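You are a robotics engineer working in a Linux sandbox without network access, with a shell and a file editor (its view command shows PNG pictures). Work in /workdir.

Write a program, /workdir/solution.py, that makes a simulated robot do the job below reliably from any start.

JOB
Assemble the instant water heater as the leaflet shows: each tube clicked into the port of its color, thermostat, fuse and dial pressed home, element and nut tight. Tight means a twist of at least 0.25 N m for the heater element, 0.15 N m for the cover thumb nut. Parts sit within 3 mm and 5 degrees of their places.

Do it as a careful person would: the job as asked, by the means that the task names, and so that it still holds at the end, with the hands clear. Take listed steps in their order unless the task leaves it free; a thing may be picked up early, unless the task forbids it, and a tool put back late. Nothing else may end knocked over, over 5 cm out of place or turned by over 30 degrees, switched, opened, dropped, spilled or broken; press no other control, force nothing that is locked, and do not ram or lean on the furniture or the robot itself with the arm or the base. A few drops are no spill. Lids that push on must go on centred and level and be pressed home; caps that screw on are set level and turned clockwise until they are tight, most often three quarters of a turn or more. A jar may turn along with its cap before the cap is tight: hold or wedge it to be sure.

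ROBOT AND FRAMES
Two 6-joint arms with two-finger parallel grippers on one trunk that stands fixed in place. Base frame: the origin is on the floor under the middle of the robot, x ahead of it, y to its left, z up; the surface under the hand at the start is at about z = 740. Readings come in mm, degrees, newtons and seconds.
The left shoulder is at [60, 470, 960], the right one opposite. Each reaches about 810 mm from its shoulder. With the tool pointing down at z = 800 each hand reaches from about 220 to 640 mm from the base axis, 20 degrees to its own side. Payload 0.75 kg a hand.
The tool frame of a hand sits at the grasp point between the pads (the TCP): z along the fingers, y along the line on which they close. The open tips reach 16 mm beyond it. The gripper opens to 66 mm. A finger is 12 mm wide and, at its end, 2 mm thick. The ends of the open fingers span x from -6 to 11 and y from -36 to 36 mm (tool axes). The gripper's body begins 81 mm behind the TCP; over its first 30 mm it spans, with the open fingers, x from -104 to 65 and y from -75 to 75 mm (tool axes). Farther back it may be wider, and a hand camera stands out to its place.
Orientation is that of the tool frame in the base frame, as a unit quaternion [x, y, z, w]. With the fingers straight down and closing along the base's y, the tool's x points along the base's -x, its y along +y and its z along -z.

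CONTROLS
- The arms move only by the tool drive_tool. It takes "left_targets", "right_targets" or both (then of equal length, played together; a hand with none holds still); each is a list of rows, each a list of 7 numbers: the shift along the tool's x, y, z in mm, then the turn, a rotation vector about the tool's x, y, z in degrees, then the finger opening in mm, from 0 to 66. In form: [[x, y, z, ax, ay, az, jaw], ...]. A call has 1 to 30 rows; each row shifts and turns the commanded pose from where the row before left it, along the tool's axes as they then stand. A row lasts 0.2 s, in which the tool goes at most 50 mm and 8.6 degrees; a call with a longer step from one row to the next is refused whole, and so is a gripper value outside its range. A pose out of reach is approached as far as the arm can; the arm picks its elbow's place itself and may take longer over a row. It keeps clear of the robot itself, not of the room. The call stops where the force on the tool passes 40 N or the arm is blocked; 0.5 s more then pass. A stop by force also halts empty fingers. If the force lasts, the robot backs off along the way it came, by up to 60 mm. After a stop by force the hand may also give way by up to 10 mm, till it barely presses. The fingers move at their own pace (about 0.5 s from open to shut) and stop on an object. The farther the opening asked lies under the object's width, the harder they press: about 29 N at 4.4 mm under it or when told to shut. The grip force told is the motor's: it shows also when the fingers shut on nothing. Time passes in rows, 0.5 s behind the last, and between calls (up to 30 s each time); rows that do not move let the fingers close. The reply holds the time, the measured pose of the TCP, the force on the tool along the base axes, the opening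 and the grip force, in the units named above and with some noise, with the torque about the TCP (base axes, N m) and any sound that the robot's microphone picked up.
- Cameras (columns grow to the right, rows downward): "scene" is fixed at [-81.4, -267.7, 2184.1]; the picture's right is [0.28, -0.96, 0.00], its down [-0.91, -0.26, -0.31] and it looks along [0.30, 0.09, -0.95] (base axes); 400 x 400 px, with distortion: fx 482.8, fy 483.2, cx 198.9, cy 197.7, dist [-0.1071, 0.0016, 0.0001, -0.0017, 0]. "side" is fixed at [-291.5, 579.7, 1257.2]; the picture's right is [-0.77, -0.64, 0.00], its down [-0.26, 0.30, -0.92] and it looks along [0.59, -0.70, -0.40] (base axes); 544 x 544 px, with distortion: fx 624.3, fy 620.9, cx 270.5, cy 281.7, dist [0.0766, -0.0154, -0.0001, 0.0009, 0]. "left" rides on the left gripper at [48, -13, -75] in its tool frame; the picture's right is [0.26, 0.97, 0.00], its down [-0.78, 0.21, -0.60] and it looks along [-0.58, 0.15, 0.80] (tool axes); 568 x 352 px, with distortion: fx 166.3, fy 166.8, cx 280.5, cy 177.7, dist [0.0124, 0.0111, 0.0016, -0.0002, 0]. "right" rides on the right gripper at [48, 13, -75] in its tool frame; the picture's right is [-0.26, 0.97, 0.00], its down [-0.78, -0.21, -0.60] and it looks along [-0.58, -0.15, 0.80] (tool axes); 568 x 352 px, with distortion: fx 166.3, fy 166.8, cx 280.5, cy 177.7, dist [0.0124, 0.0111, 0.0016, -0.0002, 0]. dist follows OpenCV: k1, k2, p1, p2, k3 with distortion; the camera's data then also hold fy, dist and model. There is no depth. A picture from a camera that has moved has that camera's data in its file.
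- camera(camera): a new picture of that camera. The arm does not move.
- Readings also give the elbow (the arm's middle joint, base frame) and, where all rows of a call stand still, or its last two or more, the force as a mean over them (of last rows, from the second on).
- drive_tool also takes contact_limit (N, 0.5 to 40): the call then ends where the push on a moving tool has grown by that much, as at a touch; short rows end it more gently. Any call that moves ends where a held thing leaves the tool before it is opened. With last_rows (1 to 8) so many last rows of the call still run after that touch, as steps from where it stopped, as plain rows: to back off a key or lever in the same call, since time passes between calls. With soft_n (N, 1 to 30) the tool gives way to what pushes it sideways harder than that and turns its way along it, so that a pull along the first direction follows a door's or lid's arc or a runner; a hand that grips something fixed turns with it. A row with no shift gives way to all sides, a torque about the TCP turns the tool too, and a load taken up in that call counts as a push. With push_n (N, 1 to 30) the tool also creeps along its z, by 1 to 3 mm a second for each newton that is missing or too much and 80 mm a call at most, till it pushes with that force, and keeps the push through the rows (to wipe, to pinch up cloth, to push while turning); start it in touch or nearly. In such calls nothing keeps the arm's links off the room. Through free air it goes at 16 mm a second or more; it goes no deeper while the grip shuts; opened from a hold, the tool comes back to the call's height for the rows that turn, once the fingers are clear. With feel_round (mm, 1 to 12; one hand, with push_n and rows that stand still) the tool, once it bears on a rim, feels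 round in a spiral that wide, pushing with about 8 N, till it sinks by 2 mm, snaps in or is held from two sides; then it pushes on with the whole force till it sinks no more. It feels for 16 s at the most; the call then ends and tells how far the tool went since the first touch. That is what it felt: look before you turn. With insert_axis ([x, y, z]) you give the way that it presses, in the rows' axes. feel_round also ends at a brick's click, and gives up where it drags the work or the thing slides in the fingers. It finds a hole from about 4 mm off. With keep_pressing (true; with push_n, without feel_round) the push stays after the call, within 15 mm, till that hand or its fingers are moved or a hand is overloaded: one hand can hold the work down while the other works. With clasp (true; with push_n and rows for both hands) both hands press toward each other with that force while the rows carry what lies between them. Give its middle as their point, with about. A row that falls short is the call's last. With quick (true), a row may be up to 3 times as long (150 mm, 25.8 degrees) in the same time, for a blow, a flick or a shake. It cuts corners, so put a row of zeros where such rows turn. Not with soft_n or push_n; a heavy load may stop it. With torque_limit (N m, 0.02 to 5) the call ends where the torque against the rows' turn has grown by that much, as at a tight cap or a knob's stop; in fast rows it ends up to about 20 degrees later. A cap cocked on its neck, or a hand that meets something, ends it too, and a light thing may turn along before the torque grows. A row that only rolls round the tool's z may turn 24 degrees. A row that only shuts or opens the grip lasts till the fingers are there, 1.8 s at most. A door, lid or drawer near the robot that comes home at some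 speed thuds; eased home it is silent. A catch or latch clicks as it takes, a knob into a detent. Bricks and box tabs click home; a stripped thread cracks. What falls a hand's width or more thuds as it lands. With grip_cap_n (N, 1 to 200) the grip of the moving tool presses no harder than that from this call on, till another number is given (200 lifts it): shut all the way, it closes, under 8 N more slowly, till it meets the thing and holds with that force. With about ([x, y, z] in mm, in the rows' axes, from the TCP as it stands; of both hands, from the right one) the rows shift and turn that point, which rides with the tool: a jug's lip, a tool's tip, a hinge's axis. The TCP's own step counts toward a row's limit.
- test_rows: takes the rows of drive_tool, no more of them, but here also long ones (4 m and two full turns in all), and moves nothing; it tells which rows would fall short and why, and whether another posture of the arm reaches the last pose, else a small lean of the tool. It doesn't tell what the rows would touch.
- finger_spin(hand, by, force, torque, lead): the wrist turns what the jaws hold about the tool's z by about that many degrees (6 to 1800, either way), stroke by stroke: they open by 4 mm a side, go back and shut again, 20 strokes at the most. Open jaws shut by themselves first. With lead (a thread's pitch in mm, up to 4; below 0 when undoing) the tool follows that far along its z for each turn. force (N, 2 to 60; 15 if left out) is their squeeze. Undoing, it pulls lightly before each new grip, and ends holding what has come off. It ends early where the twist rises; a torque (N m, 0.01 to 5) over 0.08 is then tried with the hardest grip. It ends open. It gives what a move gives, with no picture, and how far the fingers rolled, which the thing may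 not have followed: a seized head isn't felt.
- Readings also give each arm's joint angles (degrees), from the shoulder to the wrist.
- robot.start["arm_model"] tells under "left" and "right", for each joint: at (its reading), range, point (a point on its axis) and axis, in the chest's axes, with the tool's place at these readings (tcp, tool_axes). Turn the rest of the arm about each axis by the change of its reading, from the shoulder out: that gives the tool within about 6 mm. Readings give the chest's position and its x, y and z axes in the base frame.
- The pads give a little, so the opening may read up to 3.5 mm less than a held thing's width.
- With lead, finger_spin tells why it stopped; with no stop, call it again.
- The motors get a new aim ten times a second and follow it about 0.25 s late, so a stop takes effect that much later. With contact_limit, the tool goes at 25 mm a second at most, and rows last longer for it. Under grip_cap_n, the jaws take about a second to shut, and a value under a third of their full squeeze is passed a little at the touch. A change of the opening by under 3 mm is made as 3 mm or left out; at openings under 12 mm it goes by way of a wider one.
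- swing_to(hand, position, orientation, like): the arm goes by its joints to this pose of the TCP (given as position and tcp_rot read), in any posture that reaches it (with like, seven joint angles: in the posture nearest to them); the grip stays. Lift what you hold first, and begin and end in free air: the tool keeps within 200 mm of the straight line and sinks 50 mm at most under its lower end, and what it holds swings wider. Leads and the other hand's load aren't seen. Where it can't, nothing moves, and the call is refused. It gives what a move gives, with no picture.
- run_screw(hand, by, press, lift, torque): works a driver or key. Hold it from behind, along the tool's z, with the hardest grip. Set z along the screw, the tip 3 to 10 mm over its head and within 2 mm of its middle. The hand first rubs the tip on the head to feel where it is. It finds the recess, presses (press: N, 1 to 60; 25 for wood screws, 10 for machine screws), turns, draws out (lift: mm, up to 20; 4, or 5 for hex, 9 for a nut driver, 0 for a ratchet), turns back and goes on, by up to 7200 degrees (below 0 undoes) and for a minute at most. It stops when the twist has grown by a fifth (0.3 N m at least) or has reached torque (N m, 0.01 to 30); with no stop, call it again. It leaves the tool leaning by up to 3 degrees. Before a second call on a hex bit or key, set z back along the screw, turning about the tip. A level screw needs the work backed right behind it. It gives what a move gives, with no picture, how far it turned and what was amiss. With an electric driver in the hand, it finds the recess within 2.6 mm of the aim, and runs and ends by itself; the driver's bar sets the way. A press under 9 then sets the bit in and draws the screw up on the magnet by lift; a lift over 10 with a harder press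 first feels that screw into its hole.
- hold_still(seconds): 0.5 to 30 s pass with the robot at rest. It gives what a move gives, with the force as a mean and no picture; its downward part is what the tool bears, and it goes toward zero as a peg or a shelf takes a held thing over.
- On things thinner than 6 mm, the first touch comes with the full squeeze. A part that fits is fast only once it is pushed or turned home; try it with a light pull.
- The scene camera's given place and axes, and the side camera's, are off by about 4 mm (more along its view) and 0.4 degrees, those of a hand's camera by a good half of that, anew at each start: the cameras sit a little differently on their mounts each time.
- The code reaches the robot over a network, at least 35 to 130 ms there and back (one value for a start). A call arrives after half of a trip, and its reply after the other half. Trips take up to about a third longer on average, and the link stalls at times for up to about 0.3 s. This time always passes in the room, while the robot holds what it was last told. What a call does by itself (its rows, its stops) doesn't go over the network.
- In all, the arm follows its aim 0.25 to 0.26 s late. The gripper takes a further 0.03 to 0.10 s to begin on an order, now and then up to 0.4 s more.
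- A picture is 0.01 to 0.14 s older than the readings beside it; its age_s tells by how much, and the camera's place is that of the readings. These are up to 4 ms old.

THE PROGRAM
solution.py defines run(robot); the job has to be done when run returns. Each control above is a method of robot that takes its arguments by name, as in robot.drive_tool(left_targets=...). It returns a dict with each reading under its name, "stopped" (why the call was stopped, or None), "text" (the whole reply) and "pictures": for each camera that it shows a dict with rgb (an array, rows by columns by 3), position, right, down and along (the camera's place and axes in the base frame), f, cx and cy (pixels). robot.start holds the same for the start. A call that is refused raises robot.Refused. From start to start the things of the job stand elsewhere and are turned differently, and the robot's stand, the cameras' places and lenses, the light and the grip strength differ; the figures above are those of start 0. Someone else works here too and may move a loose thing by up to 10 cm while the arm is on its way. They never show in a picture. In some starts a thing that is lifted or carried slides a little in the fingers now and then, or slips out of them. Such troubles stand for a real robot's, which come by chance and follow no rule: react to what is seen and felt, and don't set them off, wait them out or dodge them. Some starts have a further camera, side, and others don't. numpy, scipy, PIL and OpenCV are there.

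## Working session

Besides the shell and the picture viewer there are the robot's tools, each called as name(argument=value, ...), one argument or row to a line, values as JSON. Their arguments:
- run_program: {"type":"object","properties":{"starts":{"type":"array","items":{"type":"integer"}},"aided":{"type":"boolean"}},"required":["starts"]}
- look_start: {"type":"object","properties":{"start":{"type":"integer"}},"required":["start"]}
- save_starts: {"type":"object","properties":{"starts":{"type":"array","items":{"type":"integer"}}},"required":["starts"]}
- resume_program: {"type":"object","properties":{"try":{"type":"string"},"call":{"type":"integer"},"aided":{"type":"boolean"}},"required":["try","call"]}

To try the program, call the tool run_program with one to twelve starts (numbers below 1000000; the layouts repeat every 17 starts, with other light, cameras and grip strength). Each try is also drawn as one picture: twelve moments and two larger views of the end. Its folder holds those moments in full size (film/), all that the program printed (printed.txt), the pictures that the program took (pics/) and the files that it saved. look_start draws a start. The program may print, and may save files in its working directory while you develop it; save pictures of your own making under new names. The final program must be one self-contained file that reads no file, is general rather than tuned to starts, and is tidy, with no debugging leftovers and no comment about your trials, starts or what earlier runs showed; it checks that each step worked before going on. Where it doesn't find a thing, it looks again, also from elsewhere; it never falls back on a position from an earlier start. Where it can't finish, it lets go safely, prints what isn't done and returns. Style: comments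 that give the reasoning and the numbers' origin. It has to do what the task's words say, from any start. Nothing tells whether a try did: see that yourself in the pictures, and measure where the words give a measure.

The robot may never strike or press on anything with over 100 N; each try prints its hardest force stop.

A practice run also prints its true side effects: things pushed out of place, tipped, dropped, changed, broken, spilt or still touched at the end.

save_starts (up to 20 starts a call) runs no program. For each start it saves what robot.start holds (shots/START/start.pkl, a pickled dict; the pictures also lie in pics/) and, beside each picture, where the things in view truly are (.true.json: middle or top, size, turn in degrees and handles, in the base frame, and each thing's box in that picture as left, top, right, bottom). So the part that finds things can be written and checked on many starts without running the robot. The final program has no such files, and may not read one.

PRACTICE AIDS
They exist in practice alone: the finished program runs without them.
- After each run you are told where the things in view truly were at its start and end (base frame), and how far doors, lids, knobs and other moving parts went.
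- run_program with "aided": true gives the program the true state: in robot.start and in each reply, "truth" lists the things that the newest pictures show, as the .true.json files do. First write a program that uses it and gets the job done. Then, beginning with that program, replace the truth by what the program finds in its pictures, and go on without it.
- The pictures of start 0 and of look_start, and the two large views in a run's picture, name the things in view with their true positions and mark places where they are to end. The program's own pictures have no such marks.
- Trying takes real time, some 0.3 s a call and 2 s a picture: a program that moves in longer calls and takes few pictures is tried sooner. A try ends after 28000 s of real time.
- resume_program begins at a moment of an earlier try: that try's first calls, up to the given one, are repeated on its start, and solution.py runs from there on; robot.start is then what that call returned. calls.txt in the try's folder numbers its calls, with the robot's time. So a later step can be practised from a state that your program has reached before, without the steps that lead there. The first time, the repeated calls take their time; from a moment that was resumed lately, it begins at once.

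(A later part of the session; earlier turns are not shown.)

```bash
cd /workdir && cat src/f_hands.py src/g_find.py
```

```text
# ---------------------------------------------------------------- handling parts

ON_TABLE = (8, 8, 0, 0, 0, 8)              # how far a standing part may be from where it was seen
IN_HAND = (1.5, 0.5, 1.5, 1, 2.5, 1.5)     # ... and a held one: it slides along the pads and swivels between them
SLID = (4, 0.7, 4, 1.5, 7, 6)
FINGER_ROOM = 18                           # the fingers open this much wider than a part to take it
EMPTY = 2                                  # shut fingers that read less hold nothing
HOVER = 16                                 # a long move ends within about 8 mm of its goal's height


# The tool leans by `lean` throughout; it grips at `turn` from the part's own x and ends at `yaw`.
Plan = collections.namedtuple("Plan", "cost arm lean turn yaw")


def holding(kind, turn, lean):
    """The tool's pose, in a part's frame, when it grips that part. A leaning fingertip's lower
    corner dips, so the grip is that much higher."""
    axes = tool_axes(turn, lean)
    height = kind.grip + (TIP_FRONT - PINCH[0]) * abs(np.sin(np.radians(lean))) * 0.7
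    return pose(axes, [0, 0, height] - axes @ (PINCH + [0, kind.aside, 0]))


def rolled(tool, angle):
    """The tool's pose after a turn about the line through PINCH."""
    return tool @ upright(PINCH, angle) @ upright(-PINCH)


def yaw_of(tool):
    """The yaw that tool_axes would be given for this pose."""
    return heading(tool[:3, 1]) - 90


class Handler:
    """Takes parts up and sets them down; knows where the case and the parts stand."""

    def __init__(self, robot):
        self.robot = robot
        self.left, self.right = Arm(robot, "left"), Arm(robot, "right")
        self.parts, self.case, self.case_lost = all_parts(), None, False
        self.done, self.ready = [], False
        # The held part, its pose in the tool's frame, and the plan by which it is carried.
        self.part = self.hold = self.carrying = None

    def named(self, name):
        return next(part for part in self.parts if part.name == name)

    def holds(self, arm):
        return self.part is not None and self.carrying.arm is arm

    def solids(self, but=None):
        return [planes for part in self.parts if part is not but and part.place is not None and part is not self.part
                for planes in placed(part.kind.shape.solids, part.place)]

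    def obstacles(self, but=None):
        stand = box(600, 1400, 0, STAND_TOP, STAND_FRONT - 300)
        return [stand, *placed(CASE_BULK, self.case), *self.solids(but)]

    # ---- planning

    def cost(self, arm, tool, opening, stroke, obstacles, depth):
        """How awkward the tool's pose is, with a stroke straight up from it and with the fingers
        reaching `depth` down the sides of a part."""
        if not (arm.reaches(tool) and arm.reaches(shifted(tool, z=stroke))):
            return np.inf
        joints, points = arm.joints_for(tool), hand_points(opening)
        wanted = np.minimum(12, 0.3 * (TIP_Z - points[:, 2]))
        crowding = np.max(wanted - clearance(carry(tool, points), obstacles))
        # On the shoulder's slanting arc the fingers should come down beside the part, not onto it.
        arc = arm.jacobian(joints, PINCH)[:, 1]
        sweep = abs(arc @ tool[:3, 1] / arc[2]) * min(depth, 24)
        # An elbow near straight makes the arm's height uncertain.
        return (3 * max(0, crowding) + max(0, sweep - 4) + abs(joints[5]) / 45 + abs(joints[3]) / 8
                + max(0, 22 - joints[4]) + max(0, 30 - joints[2] + arm.crank) / 5)

    def plan(self, arm, part, target, entry, source=None):
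        """The least awkward way for this arm to take the part from its place to `target`."""
        kind, obstacles = part.kind, self.obstacles(part)
        source = part.place if source is None else source
        best = Plan(np.inf, arm, 0, 0, 0)
        for lean in range(0, 40, 3):
            if lean / 2 >= best.cost:
                break

            def cost(place, turn, width, stroke):
                return self.cost(arm, place @ holding(kind, turn, lean), width + FINGER_ROOM, stroke, obstacles, kind.top - kind.grip)

            put = functools.cache(lambda turn, width: (cost(target, turn, width, entry), turn))
            for turn, width in kind.widths.items():
                here = lean / 2 + cost(source, turn, width, kind.draw)
                if here < best.cost:
                    there, end_turn = min(put(other % 360, width) for other in range(turn, turn + 360, kind.period if kind.keyed else 15))
                    if here + there < best.cost:
                        best = Plan(here + there, arm, lean, turn, heading(target[:3, 0]) + end_turn)
        return best

    # ---- getting there

    def move(self, arm, joints, stay_high):
        """Go high enough for the hand and what it holds to pass over everything."""
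        points = hand_points(OPEN)
        if self.holds(arm):
            points = np.r_[points, carry(self.hold, np.r_[self.part.kind.shape.corners, [[0, 0, 0]]])]
        tops = [part.place[2, 3] + part.kind.top for part in self.parts if part.place is not None and part is not self.part]
        level = max([PLATE + 58, *tops]) + 20
        arm.travel(arm.over(joints, points, level) if stay_high else joints, points, level)

    def park(self, arm):
        if not arm.parked:
            side = np.sign(arm.shoulder[1])
            self.move(arm, arm.joints_for(pose(tool_axes(-15 * side), arm.shoulder + [290, -80 * side, 40])), True)
            arm.parked = True

    def travel(self, arm, joints, stay_high=False):
        """One arm works at a time, while the other waits before its shoulder."""
        self.park(self.left if arm is self.right else self.right)
        arm.parked = False
        self.move(arm, joints, stay_high)

    def off_line(self, arm, goal, point):
        """If the shoulder alone took a point of the tool to its height at `goal`: the joints
        there, and how far off it would be in x, y and yaw."""
        joints, wanted = arm.joints, carry(goal, point)
        for _ in range(2):
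            rate = arm.jacobian(joints, point)[2, 1]
            joints = joints + SHOULDER * (wanted - carry(arm.true_pose(joints), point))[2] / rate
        tool = arm.true_pose(joints)
        return joints, np.r_[(wanted - carry(tool, point))[:2], wrapped(yaw_of(goal) - yaw_of(tool))]

    def line_up(self, arm, goal, point, within):
        """Bring the point onto the shoulder's arc through its goal. The wrist does the last
        3.5 mm, which tilts the tool by a degree at most."""
        joints, miss = self.off_line(arm, goal, point)
        tilt = np.linalg.norm(to_twist(inverse(goal) @ arm.true_pose(joints))[3:])
        if np.hypot(*miss[:2]) > 3.5 or tilt > 3:
            arm.follow(np.linspace(arm.joints, arm.joints_for(goal) + arm.joints - joints, 4), 8)
        for _ in range(3):
            joints, miss = self.off_line(arm, goal, point)
            if np.hypot(*miss[:2]) < within and abs(miss[2]) < 0.8:
                break
            turning = [wrapped(yaw_of(arm.true_pose(joints + step)) - yaw_of(arm.true_pose(joints))) for step in np.eye(6)[3:]]
            step = np.linalg.solve(np.vstack([arm.jacobian(joints, point)[:2, 3:], turning]), miss)
            arm.nudge(np.clip(0.85 * step, -3, 3))

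    def lower(self, arm, goal, point, gap, within):
        """Let the shoulder bring the point to `gap` above its goal, give or take `within`."""
        owed = 0
        for _ in range(6):
            before = carry(arm.tool, point)[2]
            depth = before - carry(goal, point)[2] - gap
            if abs(depth) < within or owed > 8:
                return
            step = depth - 2 if depth > 6 or depth < 0 else depth
            arm.dip(step)
            owed = max(0, owed + step - before + carry(arm.tool, point)[2])

    def touch_down(self, arm, height):
        """Go down till something stops the hand; `height()` tells how far off that should be."""
        arm.dip(max(height() - 2, 3))
        heights = [height()]
        for _ in range(8):
            arm.dip(3.5)
            heights.append(height())
            # Friction alone can hold the shoulder through one step, but not through two.
            if len(heights) > 2 and heights[-3] - heights[-1] < 2:
                return heights[-2]
        raise Trouble("nothing was felt under the hand")

    # ---- looking

    def in_the_way(self, picture, but=None):
        """The solids of all parts but one, with the held part where it is in this picture."""
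        held = placed(self.part.kind.shape.solids, picture.tool @ self.hold) if self.part else []
        return held + self.solids(but)

    def see_standing(self, picture, part, reach):
        """Measure a part that stands in view, near where it was seen."""
        # Only a thing as large as the cover shows its distance better than the arm's model tells it.
        sigma = np.add(ON_TABLE, (0, 0, 3 if part.kind is COVER else 0, 0, 0, 0))
        match = measure_widely(part.kind.shape, part.place, sigma, [picture], grid(reach, 4), screens=self.in_the_way(picture, part))
        if match.support < 0.55:
            part.lose()
            raise Trouble(f"the {part.name} is not where it was seen")
        part.place = match.place

    def see_held(self, arm, picture):
        """Measure how the part lies in the fingers: first as it was, then as if it had slid."""
        if arm.opening < EMPTY:
            raise Trouble(f"the {self.part.name} has left the fingers")
        pivot = inverse(self.hold) @ pose(origin=PINCH)
        shape, guess = self.part.kind.shape, picture.tool @ self.hold
        match = measure(shape, guess, IN_HAND, [picture], spans=(3, 2, 1.5), pivot=pivot)
        if match.support < 0.7:
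            starts = [np.zeros(6)] + [sign * step for step in np.diag([4, 0, 5, 0, 7, 5])[[0, 2, 4, 5]] for sign in (1, -1)]
            match = measure_widely(shape, guess, SLID, [picture], starts, spans=(6, 4, 3, 2, 1.5), pivot=pivot)
        if match.support > 0.5:
            self.hold = inverse(picture.tool) @ match.place
        return match.support > 0.5

    def see_case(self, picture):
        """Measure the case anew: near the hand the picture is truer than the arm's model."""
        screens = self.in_the_way(picture)
        match = measure(CASE, self.case, (1.5, 1.5, 1, 0.3, 0.3, 0.5), [picture], screens=screens)
        if match.support < 0.6:
            match = measure_widely(CASE, self.case, (6, 6, 2, 0.5, 0.5, 2), [picture], grid(8, 4), screens=screens)
        self.case_lost = match.support < 0.5
        if self.case_lost:
            raise Trouble("the case is not where it was seen")
        self.move_case(match.place)

    def move_case(self, place):
        for part in self.parts:
            if part.fitted:
                part.place = place @ inverse(self.case) @ part.place
        self.case = place

    # ---- taking and leaving

    def straddle(self, arm, part, goal, feel):
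        """Bring the open fingers down on both sides of a part, to the tool pose `goal()`."""
        kind = part.kind

        def over_ledge():
            tips = [(x, side * arm.opening / 2, TIP_Z) for x in (TIP_BACK, TIP_FRONT) for side in (1, -1)]
            return carry(arm.tool, tips)[:, 2].min() - part.place[2, 3] - kind.ledge

        # The fingers come down beside the part only once it has been seen from just above.
        self.travel(arm, arm.raised(arm.joints_for(goal()), kind.top - kind.grip + 22))
        self.see_standing(arm.look(), part, 8)
        self.line_up(arm, goal(), PINCH, 2)
        if feel and kind.ledge is not None:
            # A picture cannot tell a small thing's height to the millimetre; a touch beside it can.
            rise = self.touch_down(arm, over_ledge)
            part.place = shifted(part.place, z=rise if abs(rise) < 8 else 0)
        self.lower(arm, goal(), PINCH, 4, 2.5)
        self.see_standing(arm.look(), part, 4)
        self.line_up(arm, goal(), PINCH, 1.2)
        self.lower(arm, goal(), PINCH, 0, 1)

    def shut(self, arm, width):
        """Shut the fingers; tell whether they hold something of that width. The pads give up to 3.5 mm."""
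        arm.grip(0)
        return width - 4 < arm.opening < width + 1.5

    def pick(self, part, plan):
        arm, kind, first_yaw = plan.arm, part.kind, heading(part.place[:3, 0])

        def goal():
            place = part.place if kind.keyed else upright(part.place[:3, 3], first_yaw)
            return place @ holding(kind, plan.turn, plan.lean)

        arm.jaw = min(OPEN, kind.widths[plan.turn] + FINGER_ROOM)
        self.straddle(arm, part, goal, feel=True)
        if not self.shut(arm, kind.widths[plan.turn]):
            raise Trouble(f"the fingers shut to {arm.opening:.0f} mm on the {part.name}")
        self.part, self.hold, self.carrying = part, inverse(arm.tool) @ part.place, plan
        self.hold[1, 3] += kind.aside - carry(self.hold, (0, 0, kind.grip))[1]
        arm.slide(kind.draw + 4)

    def held_goal(self, target, yaw):
        """The tool's pose that stands the held part upright on `target`, with the tool at that
        yaw or, if the part's own turn matters, at the nearest one that suits it."""
        tool = inverse(self.hold)
        turn = yaw - yaw_of(tool)
        if self.part.kind.keyed:
            turn += wrapped(heading(target[:3, 0]) - turn, self.part.kind.period)
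        return upright(target[:3, 3], turn) @ tool

    def foot(self, arm):
        return (arm.tool @ self.hold)[:3, 3]

    def let_go(self, arm):
        part = self.part
        arm.relax()
        part.place = arm.tool @ self.hold
        self.part = None
        arm.grip(arm.opening + 11)
        arm.slide(part.kind.top - part.kind.grip + 8)
        arm.take_over()


# ---------------------------------------------------------------- finding things

# Spots that the hands look at from above, near enough that two views share every place the arms
# reach: the table before the right arm, before the left arm and between them, then the stand.
SPOTS = [(330, -450), (480, -450), (480, -300), (330, -300), (330, 150), (480, 150), (480, 300), (330, 300),
         (330, 0), (480, 0), (480, -150), (330, -150), (330, -600), (170, -150), (170, 0), (170, 150)]
VIEW_HEIGHT, VIEW_REACH = 1000, 210
FARTHEST = 640                 # the arms reach no farther; the leaflet, with its drawings of the parts, stands beyond

# Views of the case for calibrating an arm: the tool's yaw and lean, and its place (outward,
# sideways, up) from the plate's middle, as seen from the shoulder. The left arm has to lean to get there.
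SURVEY = {"right": [(0, 0, 10, 0, 130), (70, 0, 0, 20, 110), (-70, 0, 0, -20, 110), (0, 30, 40, 0, 110), (0, 0, -100, 0, 100)],
          "left": [(0, 20, 0, 0, 140), (0, 35, 20, 0, 120), (50, 15, -20, 20, 120), (-50, 15, -20, -20, 120), (0, 0, -150, 0, 100)]}

# Searches for the case (sigma, starts, spans): before an arm is calibrated, and while it is.
ROUGHLY = ((20, 20, 10, 5, 5, 8), grid(36, 12), (10, 8, 6, 4, 3, 2, 1.5))
NEARLY = ((10, 10, 5, 3, 3, 3), grid(6, 6), (6, 4, 3, 2, 1.5))

Sighting = collections.namedtuple("Sighting", "score place")


def apart(place, other):
    return np.hypot(*(place - other)[:2, 3])


class Finder(Handler):
    """Finds the case and the parts with the hands' cameras."""

    def look_from(self, arm, tool):
        if not self.holds(arm):
            arm.jaw = OPEN
        self.travel(arm, arm.joints_for(tool), stay_high=True)
        picture = arm.look()
        if not arm.fingers_seen:
            arm.find_fingers(picture)
        if self.holds(arm):
            picture.screens += placed(self.part.kind.shape.solids, picture.tool @ self.hold)
        return picture

    def look_at(self, spot):
        """A picture with the fingers pointing at the spot, as nearly straight down as the arm allows."""
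        arm = self.right if spot[1] < 75 else self.left
        for lean in (0, 8, -8, 16, -16, 24, -24, 32, -32, 40):
            axes = tool_axes(heading(spot - arm.shoulder[:2]), lean)
            tool = pose(axes, (*spot, TRAY) + axes[:, 2] * (VIEW_HEIGHT - TRAY) / axes[2, 2])
            if arm.reaches(tool, bend=24):
                break
        picture = self.look_from(arm, tool)
        picture.spot, picture.reach = spot, VIEW_REACH
        return picture

    def ground(self, part, points):
        """The points at the height that the part's foot would have there."""
        if part.kind is HOUSING:
            return np.c_[points, np.full(len(points), PLATE)]
        points = np.c_[points, np.where(points[:, 0] < STAND_FRONT, STAND_TOP, TRAY + part.kind.perch)].astype(float)
        cover = self.named("cover")
        for place, middle, half, top in ((self.case, 0, (86, 66), 0), (cover.place, -6, (81, 43), 35)):
            if place is not None:
                on_it = (np.abs(carry(inverse(place), points)[:, :2] - (middle, 0)) < half).all(1)
                points[on_it, 2] = place[2, 3] + top
        return points

    def in_view(self, part, picture, feet):
        screens = [] if part.kind is HOUSING else placed(CASE_BULK[:1], shifted(self.case, z=-2))
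        near = (np.abs(feet[:, :2] - picture.spot) < picture.reach).all(1) & (feet[:, 0] < FARTHEST)
        near[near] = picture.shows(feet[near] + [0, 0, part.kind.shape.patches[0][1][0, 2]], screens)
        return near

    def sightings(self, part, picture):
        """Where a picture may show the part: found by its colours, then measured by its edges."""
        kind, marks = part.kind, np.arange(-picture.reach, picture.reach, 2.5)
        feet = self.ground(part, np.stack(np.meshgrid(marks, marks), -1).reshape(-1, 2) + picture.spot)
        turns = np.arange(0, 360, 5) if kind.period == 360 else [0]
        found = []
        for score, place in colour_matches(kind.shape, part.colour, picture, feet[self.in_view(part, picture, feet)], turns):
            if kind.period == 360:
                # Large things show the error of the arm's model, which may not be calibrated yet.
                match = measure_widely(kind.shape, place, (8, 8, 6, 3, 3, 6), [picture], grid(5, 5), spans=(6, 4, 3, 2, 1.5))
            else:
                starts = [(0, 0, 0, 0, 0, turn) for turn in range(0, kind.period or 1, 20)]
                match = measure_widely(kind.shape, place, (4, 4, 1, 0, 0, 90), [picture], starts, spans=(3, 2, 1.5))
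            found.append(Sighting(score * np.sqrt(match.support), upright((*match.place[:2, 3], place[2, 3]), heading(match.place[:3, 0]))))
        return found

    def agreed(self, part, views):
        """The sightings that other views bear out. One view alone can take the top of a tall
        thing for a low thing behind it; from elsewhere that would lie in another place."""
        for sighting in itertools.chain(*views.values()):
            votes = {picture: max((other for other in found if apart(other.place, sighting.place) < 15),
                                  key=lambda other: other.score, default=Sighting(0, None))
                     for picture, found in views.items()}
            scores = [vote.score for picture, vote in votes.items()
                      if vote.score or self.in_view(part, picture, sighting.place[None, :3, 3])[0]]
            if np.count_nonzero(scores) > 1:
                nearest = min((picture for picture in votes if votes[picture].score > 0.8 * max(scores)),
                              key=lambda picture: apart(picture.camera, sighting.place))
                yield Sighting(sum(scores) / (len(scores) + 0.5), votes[nearest].place)

    def allot(self, views, least):
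        """Give each part the best sighting that scores `least` and lies in no other part."""
        claims = [(sighting, part) for part in views for sighting in self.agreed(part, views[part])]
        for (score, place), part in sorted(claims, key=lambda claim: -claim[0].score):
            middle = place[None, :3, 3] + [0, 0, part.kind.top - 4]
            if score > least and part.place is None and clearance(middle, [box(1, 1, 0, 1), *self.solids()])[0] > 3:
                part.place, part.score = place, score

    def find(self, parts, near=None):
        """Look from spot after spot, the nearest first, till all these parts are found."""
        spots = np.array(SPOTS, float)
        if near is not None:
            spots = spots[np.linalg.norm(spots - near[:2], axis=1).argsort()]
        views = {part: {} for part in parts}
        for count, spot in enumerate(spots, 1):
            picture = self.look_at(spot)
            for part in parts:
                part.lose()
            for part in parts:
                views[part][picture] = self.sightings(part, picture)
            # True sightings mostly score over 0.45 and chance ones under 0.35. A fair one has
            # to do once eight views, which take in both trays, have shown nothing better.
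            if count >= 8 or near is not None:
                self.allot(views, 0.45 if count < 8 else 0.33)
            self.report_find(parts, picture)
            missing = [part.name for part in parts if part.place is None]
            if not missing:
                return
        raise Trouble(f"the {' and the '.join(missing)} cannot be found")

    def overviews(self):
        """Pictures of the whole table: the fixed camera's, then the hands' from spot after spot."""
        self.park(self.left)
        self.park(self.right)
        picture = Picture(self.robot.camera(camera="scene")["pictures"]["scene"])
        picture.spot, picture.reach = np.mean(SPOTS, 0), 500
        yield picture
        for spot in sorted(np.array(SPOTS, float), key=lambda spot: abs(spot[1] - picture.spot[1])):
            yield self.look_at(spot)

    def find_case(self):
        """Find the case by its red and blue ports, and make sure of it from close by."""
        case = Part("case", HOUSING, (0, 0), 0, 0, 0)
        for overview in self.overviews():
            for score, place in sorted(self.sightings(case, overview), key=lambda sighting: -sighting.score)[:1]:
                picture = self.view_case(self.right, place, *SURVEY["right"][0]) if score > 0.25 else None
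                match = picture and self.measure_case(picture, place, ROUGHLY)
                if match and match.support > 0.55:
                    self.case_lost = False
                    return self.move_case(upright((*match.place[:2, 3], PLATE), heading(match.place[:3, 0])))
        raise Trouble("the case cannot be found")

    def view_case(self, arm, case, yaw, lean, *offset):
        """A picture from one of the survey's poses, drawn in as far as the arm needs; None if it is out of reach."""
        outward = heading(case[:3, 3] - arm.shoulder)
        for back in range(0, 200, 5):
            tool = pose(tool_axes(outward + yaw, lean), case[:3, 3] + about_z(outward) @ np.subtract(offset, (back, 0, 0)))
            if arm.reaches(tool, bend=24):
                return self.look_from(arm, tool)

    def measure_case(self, picture, guess, search):
        sigma, starts, spans = search
        return measure_widely(CASE, guess, sigma, [picture], starts, spans=spans, screens=self.solids())

    def survey(self, arm):
        """Calibrate an arm on the case. The right arm's measure of it is the one that counts."""
        sightings = []
        for view in SURVEY[arm.side]:
            picture = self.view_case(arm, self.case, *view)
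            match = picture and self.measure_case(picture, self.case, NEARLY if sightings else ROUGHLY)
            if match and match.support > 0.5:
                sightings.append((picture, match.place))
                self.case = arm.calibrate(sightings, self.case, known=arm is self.left)
        if len(sightings) < 3 or not arm.fingers_seen:
            raise Trouble(f"the {arm.side} hand's camera could not be calibrated")
```

```bash
cd /workdir && cat src/h_steps.py src/i_job.py
```

```text
# ---------------------------------------------------------------- fitting parts

# Where a part is offered to its seat, try by try (mm): the seats catch it from about 1.5 mm off.
OFFERS = [(0, 0), (0, 0), (1.6, 0), (-1.6, 0), (0, 1.6), (0, -1.6)]
IN_FINGERS = (8, 13, 18, 22)           # N; under more a part slides up between the pads
FROM_ABOVE = (10, 18, 24, 29, 34)      # N; the robot stops by itself where it reads 40
SPIN_ROOM = 10                         # the fingers open this much for the way back of a stroke


class Fitter(Finder):
    """Puts parts into their seats and makes them fast."""

    def seat(self, part, height=0):
        return self.case @ shifted(part.seat, z=height)

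    def above_home(self, arm):
        return self.foot(arm)[2] - self.seat(self.part)[2, 3]

    def approach(self, arm, yaw, target, see_base):
        """Bring the held part's foot to 3 mm over `target()`, looking twice on the way down at
        the part and, with `see_base`, at what it goes onto."""
        if np.linalg.norm(self.foot(arm) - target()[:3, 3]) > 25:
            self.travel(arm, arm.raised(arm.joints_for(self.held_goal(target(), yaw)), HOVER))
        for gap, within in ((6, 2), (3, 0.6)):
            picture = arm.look()
            self.see_held(arm, picture)
            if see_base:
                see_base(picture)
            goal = self.held_goal(target(), yaw)
            self.line_up(arm, goal, self.hold[:3, 3], within)
            self.lower(arm, goal, self.hold[:3, 3], gap, 2)

    def set_down(self, target, see_base=None):
        part, arm = self.part, self.carrying.arm
        self.approach(arm, self.carrying.yaw, lambda: shifted(target(), z=4), see_base)
        self.touch_down(arm, lambda: self.foot(arm)[2] - target()[2, 3])
        level = target()[2, 3]
        self.let_go(arm)
        part.place = upright((*part.place[:2, 3], level), heading(part.place[:3, 0]))

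    def slide_in(self, arm, yaw):
        """Lower the held part from just over its seat; tell whether it got as far as it slides freely."""
        part, circled = self.part, 0
        for _ in range(16):
            before = self.above_home(arm)
            wanted = max(part.rest - 2.5, part.entry - 3.5 if before > part.entry - 2 else before - 10)
            if before < part.entry - 2 and wanted > part.rest + 10:
                # Over a long way the shoulder's arc would stray from the seat's axis.
                arm.follow(arm.line(arm.joints, self.held_goal(self.seat(part, wanted), yaw)), 4)
                stuck = self.above_home(arm) > before - 3
            else:
                arm.dip(np.clip(before - wanted, 2, 7))
                stuck = self.above_home(arm) > before - 0.6 * np.clip(before - wanted, 2, 7) or wanted < part.rest
            if stuck:
                # Borne down by about 4 N, the part drops as the circle takes it over the opening.
                before = self.above_home(arm)
                arm.circle(self.hold[:3, 3], 2.8)
                circled = 0 if self.above_home(arm) < before - 1.5 else circled + 1
            if stuck and self.above_home(arm) < part.rest + 2:
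                return True
            if circled == (1 if before > part.entry - 2 else 2):
                break
        return False

    def insert(self, arm, yaw):
        """Put the held part into its seat, and press it if it clicks; tell whether it did."""
        part, arm.heard = self.part, ""
        for offer in OFFERS:
            # The cover hides the case from the hand that holds it.
            self.approach(arm, yaw, lambda: shifted(self.seat(part, part.entry), *offer), None if part.kind is COVER else self.see_case)
            if self.slide_in(arm, yaw):
                clicked = part.kind.clicks and self.press(arm, self.hold[:3, 3], lambda: self.above_home(arm), IN_FINGERS)
                # A part that hardly sinks before its click may as well be standing on the seat's rim.
                if clicked or not part.kind.clicks or part.entry - part.rest > 3 or offer is OFFERS[-1]:
                    return clicked
            arm.relax()
            arm.slide(max(6, part.entry + 10 - self.above_home(arm)))
        raise Trouble(f"the {part.name} does not go into its seat")

    def press(self, arm, point, left, forces):
        """Press straight down, harder and harder, till there is a click; `left()` is the way still to go."""
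        for force in forces:
            try:
                arm.ease(arm.pushing(arm.joints_for(shifted(arm.tool, z=-np.clip(left(), 0, 3))), force, point))
            except Stopped:
                break
            if "snap" in arm.heard or left() < -5 or arm.reply[arm.side + "_force"][2] > 32:
                break
        return "snap" in arm.heard

    def press_from_above(self, part):
        """Press a part that stands in its seat with the fingertips, which cannot slide as a grip does."""
        kind, (height, opening) = part.kind, part.kind.face
        obstacles, choices = self.obstacles(part), []
        for arm, lean, turn in itertools.product((self.right, self.left), range(0, 40, 4), kind.widths):
            # A leaning fingertip presses with its front corner.
            axes, point = tool_axes(turn, lean), np.array([TIP_FRONT - 1 if lean else 3.8, 0, TIP_Z])
            tool = pose(axes, [0, 0, height] - axes @ point)
            choices.append((lean / 2 + self.cost(arm, self.seat(part) @ tool, opening, 12, obstacles, 0), arm, tool, point))
        cost, arm, tool, point = min(choices, key=lambda choice: choice[0])
        if cost == np.inf:
            raise Trouble(f"the top of the {part.name} is out of reach")
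        above = arm.raised(arm.joints_for(self.seat(part) @ tool), kind.top - height + part.rest + HOVER)
        arm.jaw, arm.heard = opening + 20, ""
        if np.abs(above - arm.joints).max() < 12 and not arm.parked:
            arm.follow(np.linspace(arm.joints, above, 4), 10)
        else:
            self.travel(arm, above)
        self.see_seated(arm, part)
        arm.grip(opening)
        goal = self.seat(part, (inverse(self.seat(part)) @ part.place)[2, 3]) @ tool
        self.line_up(arm, goal, point, 1)
        self.lower(arm, goal, point, 3, 2)
        self.line_up(arm, goal, point, 1)
        arm.dip(6)
        clicked = self.press(arm, point, lambda: carry(arm.tool, point)[2] - self.seat(part, height)[2, 3], FROM_ABOVE)
        arm.relax()
        arm.slide(kind.top - height + 12)
        arm.take_over()
        arm.grip(OPEN - 20)
        return arm, clicked

    def seen_in_seat(self, picture, part):
        """Whether the picture shows the part in its seat, home or still resting on it."""
        kind, seat = part.kind, self.seat(part)
        guess = seat if kind.keyed else upright(seat[:3, 3], heading(part.place[:3, 0]))
        starts = [(0, 0, z, 0, 0, turn) for z in {0, part.rest} for turn in ((0, -15, 15) if kind is ELEMENT else (0,))]
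        # A gasket that misses lies beside its seat; the other parts can only stand too high.
        sigma = (2, 2, 0.3, 0.3, 0.3, 8) if kind is GASKET else (0.3, 0.3, 5, 0.3, 0.3, 8)
        match = measure_widely(kind.shape, guess, sigma, [picture], starts, screens=self.solids(part) + placed(CASE.solids, self.case))
        offset = (inverse(seat) @ match.place)[:3, 3]
        part.fitted = match.support > 0.5 and np.hypot(*offset[:2]) < 2 and -3 < offset[2] < part.rest + 3
        if part.fitted:
            part.place = match.place
        return part.fitted

    def see_seated(self, arm, part):
        """Make sure that a part is in its seat: from where the hand is, else from farther back."""
        for view in (None, *SURVEY[arm.side][:2]):
            picture = self.view_case(arm, self.case, *view) if view else arm.look()
            if picture:
                self.see_case(picture)
                if self.seen_in_seat(picture, part):
                    return
        raise Trouble(f"the {part.name} is not seen in its seat")

    # ---- threads

    def plan_strokes(self, arm, part):
        """The tool's pose on the seat, and the rolls from and to which it turns without touching anything."""
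        kind, seat, obstacles = part.kind, self.seat(part), self.obstacles(part)
        points = hand_points(kind.widths[0] + SPIN_ROOM)
        points, choices = points[points[:, 2] < TIP_Z - 4], []
        for lean, swing in itertools.product(range(0, 30, 2), (0, -25, 25)):
            tool = holding(kind, heading(seat[:3, 3] - arm.shoulder) - heading(seat[:3, 0]) + swing, lean)
            if not arm.reaches(seat @ tool, bend=26):
                continue
            # Rolled about a leaning axis, the pads tilt on the part; they bear up to 5 degrees.
            widest = 145 if lean <= 5 else int(np.degrees(np.arcsin(5 / lean)))
            free = np.array([roll for roll in range(-widest, widest + 1, 3)
                             if clearance(carry(seat @ rolled(tool, roll), points), obstacles).min() > 3.5])
            for run in np.split(free, np.flatnonzero(np.diff(free) > 3) + 1):
                if len(run) > 5:
                    spare = max(0, np.ptp(run) - 200) / 2
                    choices.append((np.ptp(run) - 2 * spare - 3 * lean - abs(swing) / 5, tool, run[0] + spare, run[-1] - spare))
            if choices and max(choice[0] for choice in choices) > 60:
                break
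        if not choices:
            raise Trouble(f"there is no room to turn the {part.name}")
        return max(choices, key=lambda choice: choice[0])[1:]

    def stroke(self, arm, angle, twist, torques):
        """Turn the gripped part clockwise in steps, adding the torque read at each to `torques`.

        Returns the angle turned and the twist reached, which is the torque beyond that of free
        turning. The stroke ends once the part stands still, since slipping pads wander off it.
        """
        steps, twists = int(np.ceil(angle / 20)), []
        for step in range(1, steps + 1):
            arm.roll(angle / steps)
            torques.append(-arm.tool[:3, 2] @ arm.reply[arm.side + "_wrist_torque"])
            twists.append(torques[-1] - np.median(torques))
            # A reading is good to 0.05 N m, so one has to be well over the mark or two just over it.
            reached = max(twists[-1] - 0.08, min(twists[-2:]) - 0.01 if step > 1 else 0)
            if reached >= twist or (step > 2 and min(twists[-3:]) > twist / 2):
                break
        return angle * step / steps, reached

    def screw(self, part):
        """Turn a part that rests on its thread, stroke by stroke, till it is tight."""
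        arm, kind, width = self.right, part.kind, part.kind.widths[0]
        tool, first, last = self.plan_strokes(arm, part)

        def goal():
            # One height serves from the first turn to the last: the part sinks by 5 mm only.
            return upright((*part.place[:2, 3], self.seat(part)[2, 3]), heading(self.case[:3, 0])) @ rolled(tool, first)

        arm.jaw = width + SPIN_ROOM
        self.straddle(arm, part, goal, feel=False)
        # The wrist's friction reads 0.1 to 0.2 N m; the readings of free turning soon replace this guess.
        torques, turned, twist, hard_strokes, missed = [0.15] * 3, 0, 0, 0, 0
        # 5 mm of a 1 mm thread are 1800 degrees.
        while turned < 3200 and hard_strokes < 4 and missed < 4:
            angle = 0
            if self.shut(arm, width):
                if turned < 300:
                    arm.dip(3)          # till the thread has taken, the part needs bearing down
                angle, twist = self.stroke(arm, last - first, kind.twist, torques)
                self.report(arm, part, turned + angle, torques[-10:])
                arm.roll(-1)
            turned, hard_strokes, missed = turned + angle, hard_strokes + (twist > kind.twist / 2), 0 if angle else missed + 1
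            arm.grip(width + SPIN_ROOM)
            if twist >= kind.twist:
                break
            if angle:
                arm.roll(1 - angle)
            self.line_up(arm, goal(), PINCH, 1.5)
            self.lower(arm, goal(), PINCH, 2 * missed, 1.8)
        arm.slide(kind.top - kind.grip + 12)
        arm.take_over()
        if twist < kind.twist:
            raise Trouble(f"the {part.name} took a twist of {twist:.2f} N m only")
        return arm


# ---------------------------------------------------------------- the job

# The arms share little room over the table, but both reach the stand's top with an upright tool.
# The cover waits there, and its label serves as a table for handing small parts over.
COVER_REST = upright((110, -20, STAND_TOP), -90)
LABEL = upright((-52, 0, 35))
TRIES = 8


class Job(Fitter):
    """The leaflet's steps."""

    def best_plan(self, part, target, entry, source=None):
        return min((self.plan(arm, part, target, entry, source) for arm in (self.right, self.left)), key=lambda plan: plan.cost)

    def take(self, part, target, entry):
        """Pick the part up, unless it is held already, in the way that suits `target`."""
        if self.part is None:
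            plan = self.best_plan(part, target, entry)
            if plan.cost == np.inf:
                raise Trouble(f"the {part.name} is out of reach")
            self.pick(part, plan)

    def rest_cover(self, cover):
        if self.part is cover or apart(cover.place, COVER_REST) > 30:
            self.take(cover, COVER_REST, 10)
            self.set_down(lambda: COVER_REST)

    def hand_over(self, part):
        cover = self.named("cover")
        self.take(part, cover.place @ LABEL, 10)
        self.set_down(lambda: cover.place @ LABEL, lambda picture: self.see_standing(picture, cover, 8))

    def fetch(self, part):
        """Take the part up, by way of the stand if no hand gets it to its seat with ease."""
        cover, stroke = self.named("cover"), part.entry + HOVER
        if self.part is None and part.kind.ledge is not None and part.kind is not COLLET and not cover.fitted:
            direct = self.best_plan(part, self.seat(part), stroke).cost
            stop = COVER_REST if part is cover else COVER_REST @ LABEL
            if direct > 8 and self.best_plan(part, self.seat(part), stroke, stop).cost + 6 < direct:
                self.persist(cover, self.rest_cover)
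                if part is not cover:
                    self.persist(part, self.hand_over)
        self.take(part, self.seat(part), stroke)

    def install(self, part):
        """One step of the leaflet, from wherever an earlier attempt left off."""
        kind, clicked = part.kind, False
        if not part.fitted:
            self.fetch(part)
            arm = self.carrying.arm
            part.fitted = clicked = self.insert(arm, self.carrying.yaw)
            self.let_go(arm)
            if not clicked:
                self.see_seated(arm, part)
        if kind.twist:
            self.see_seated(self.screw(part), part)
        # A part that should click gets a second pressing if it stays silent.
        for _ in range(kind.clicks + 1 if kind.face else 0):
            if not clicked:
                arm, clicked = self.press_from_above(part)
                if not clicked:
                    self.see_seated(arm, part)
        if clicked:
            part.place = self.seat(part)
        # A click is proof enough; else the picture, which is good to a millimetre, has to show the part down.
        height = (inverse(self.seat(part)) @ part.place)[2, 3]
        if height > 2.5:
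            part.fitted = bool(kind.twist)
            raise Trouble(f"the {part.name} stands {height:.1f} mm high")
        self.note_done(part, height, clicked)

    def draw_back(self):
        """Get the hands clear after a trouble. What is still held stays held."""
        for arm in (self.right, self.left):
            if arm.parked:
                continue
            if not self.holds(arm):
                arm.grip(max(arm.opening + 11, 20))
            arm.take_over()
            if self.holds(arm) and arm.opening < EMPTY:
                self.part.place = arm.tool @ self.hold
                self.part.lose()
                self.part = None
            arm.slide(np.clip(self.part.entry + 10 - self.above_home(arm), 25, 90) if self.holds(arm) else 30)

    def recover(self, thorough):
        """Look anew for what is lost or, if that did not help, for all loose parts."""
        self.draw_back()
        if self.case_lost:
            self.find_case()
        loose = [other for other in self.parts if not other.fitted and other is not self.part]
        if not self.ready:
            return
        if thorough and loose:
            self.find(loose)
        for other in loose:
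            if other.place is None:
                self.find([other], other.last_seen)

    def persist(self, part, step):
        """Do a step, beginning anew as often as need be."""
        for attempt in range(TRIES):
            try:
                if attempt:
                    self.recover(thorough=attempt == 4)
                return step(part)
            except Trouble as trouble:
                print(f"Trouble: {trouble}.")
                self.note_trouble()
        raise GivenUp

    def get_ready(self, _):
        for arm in (self.right, self.left):
            arm.take_over()
        self.find_case()
        self.survey(self.right)
        self.survey(self.left)
        self.find(self.parts)
        self.ready = True

    def assemble(self):
        def farthest_first(parts):
            return sorted(parts, key=lambda part: -np.linalg.norm(self.seat(part)[:3, 3] - self.right.shoulder))

        self.persist(None, self.get_ready)
        # Within a step of the leaflet the far ports come first, so the hand needn't reach past a tube.
        self.parts = [part for _, alike in itertools.groupby(self.parts, lambda part: part.kind) for part in farthest_first(alike)]
        for part in self.parts:
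            self.persist(part, self.install)
            self.done.append(part)

    def leave(self):
        """Put back what is still held, and take both hands away."""
        for step in (self.put_back, self.draw_back, lambda: self.park(self.right), lambda: self.park(self.left)):
            try:
                step()
            except Trouble as trouble:
                print(f"Trouble: {trouble}.")
            self.part = None

    def put_back(self):
        self.draw_back()
        if self.part:
            origin = self.part.place
            self.set_down(lambda: origin)


def run(robot):
    job = Job(robot)
    try:
        job.assemble()
    except GivenUp:
        print("Not done:", ", ".join(part.name for part in job.parts if part not in job.done))
    job.leave()
```

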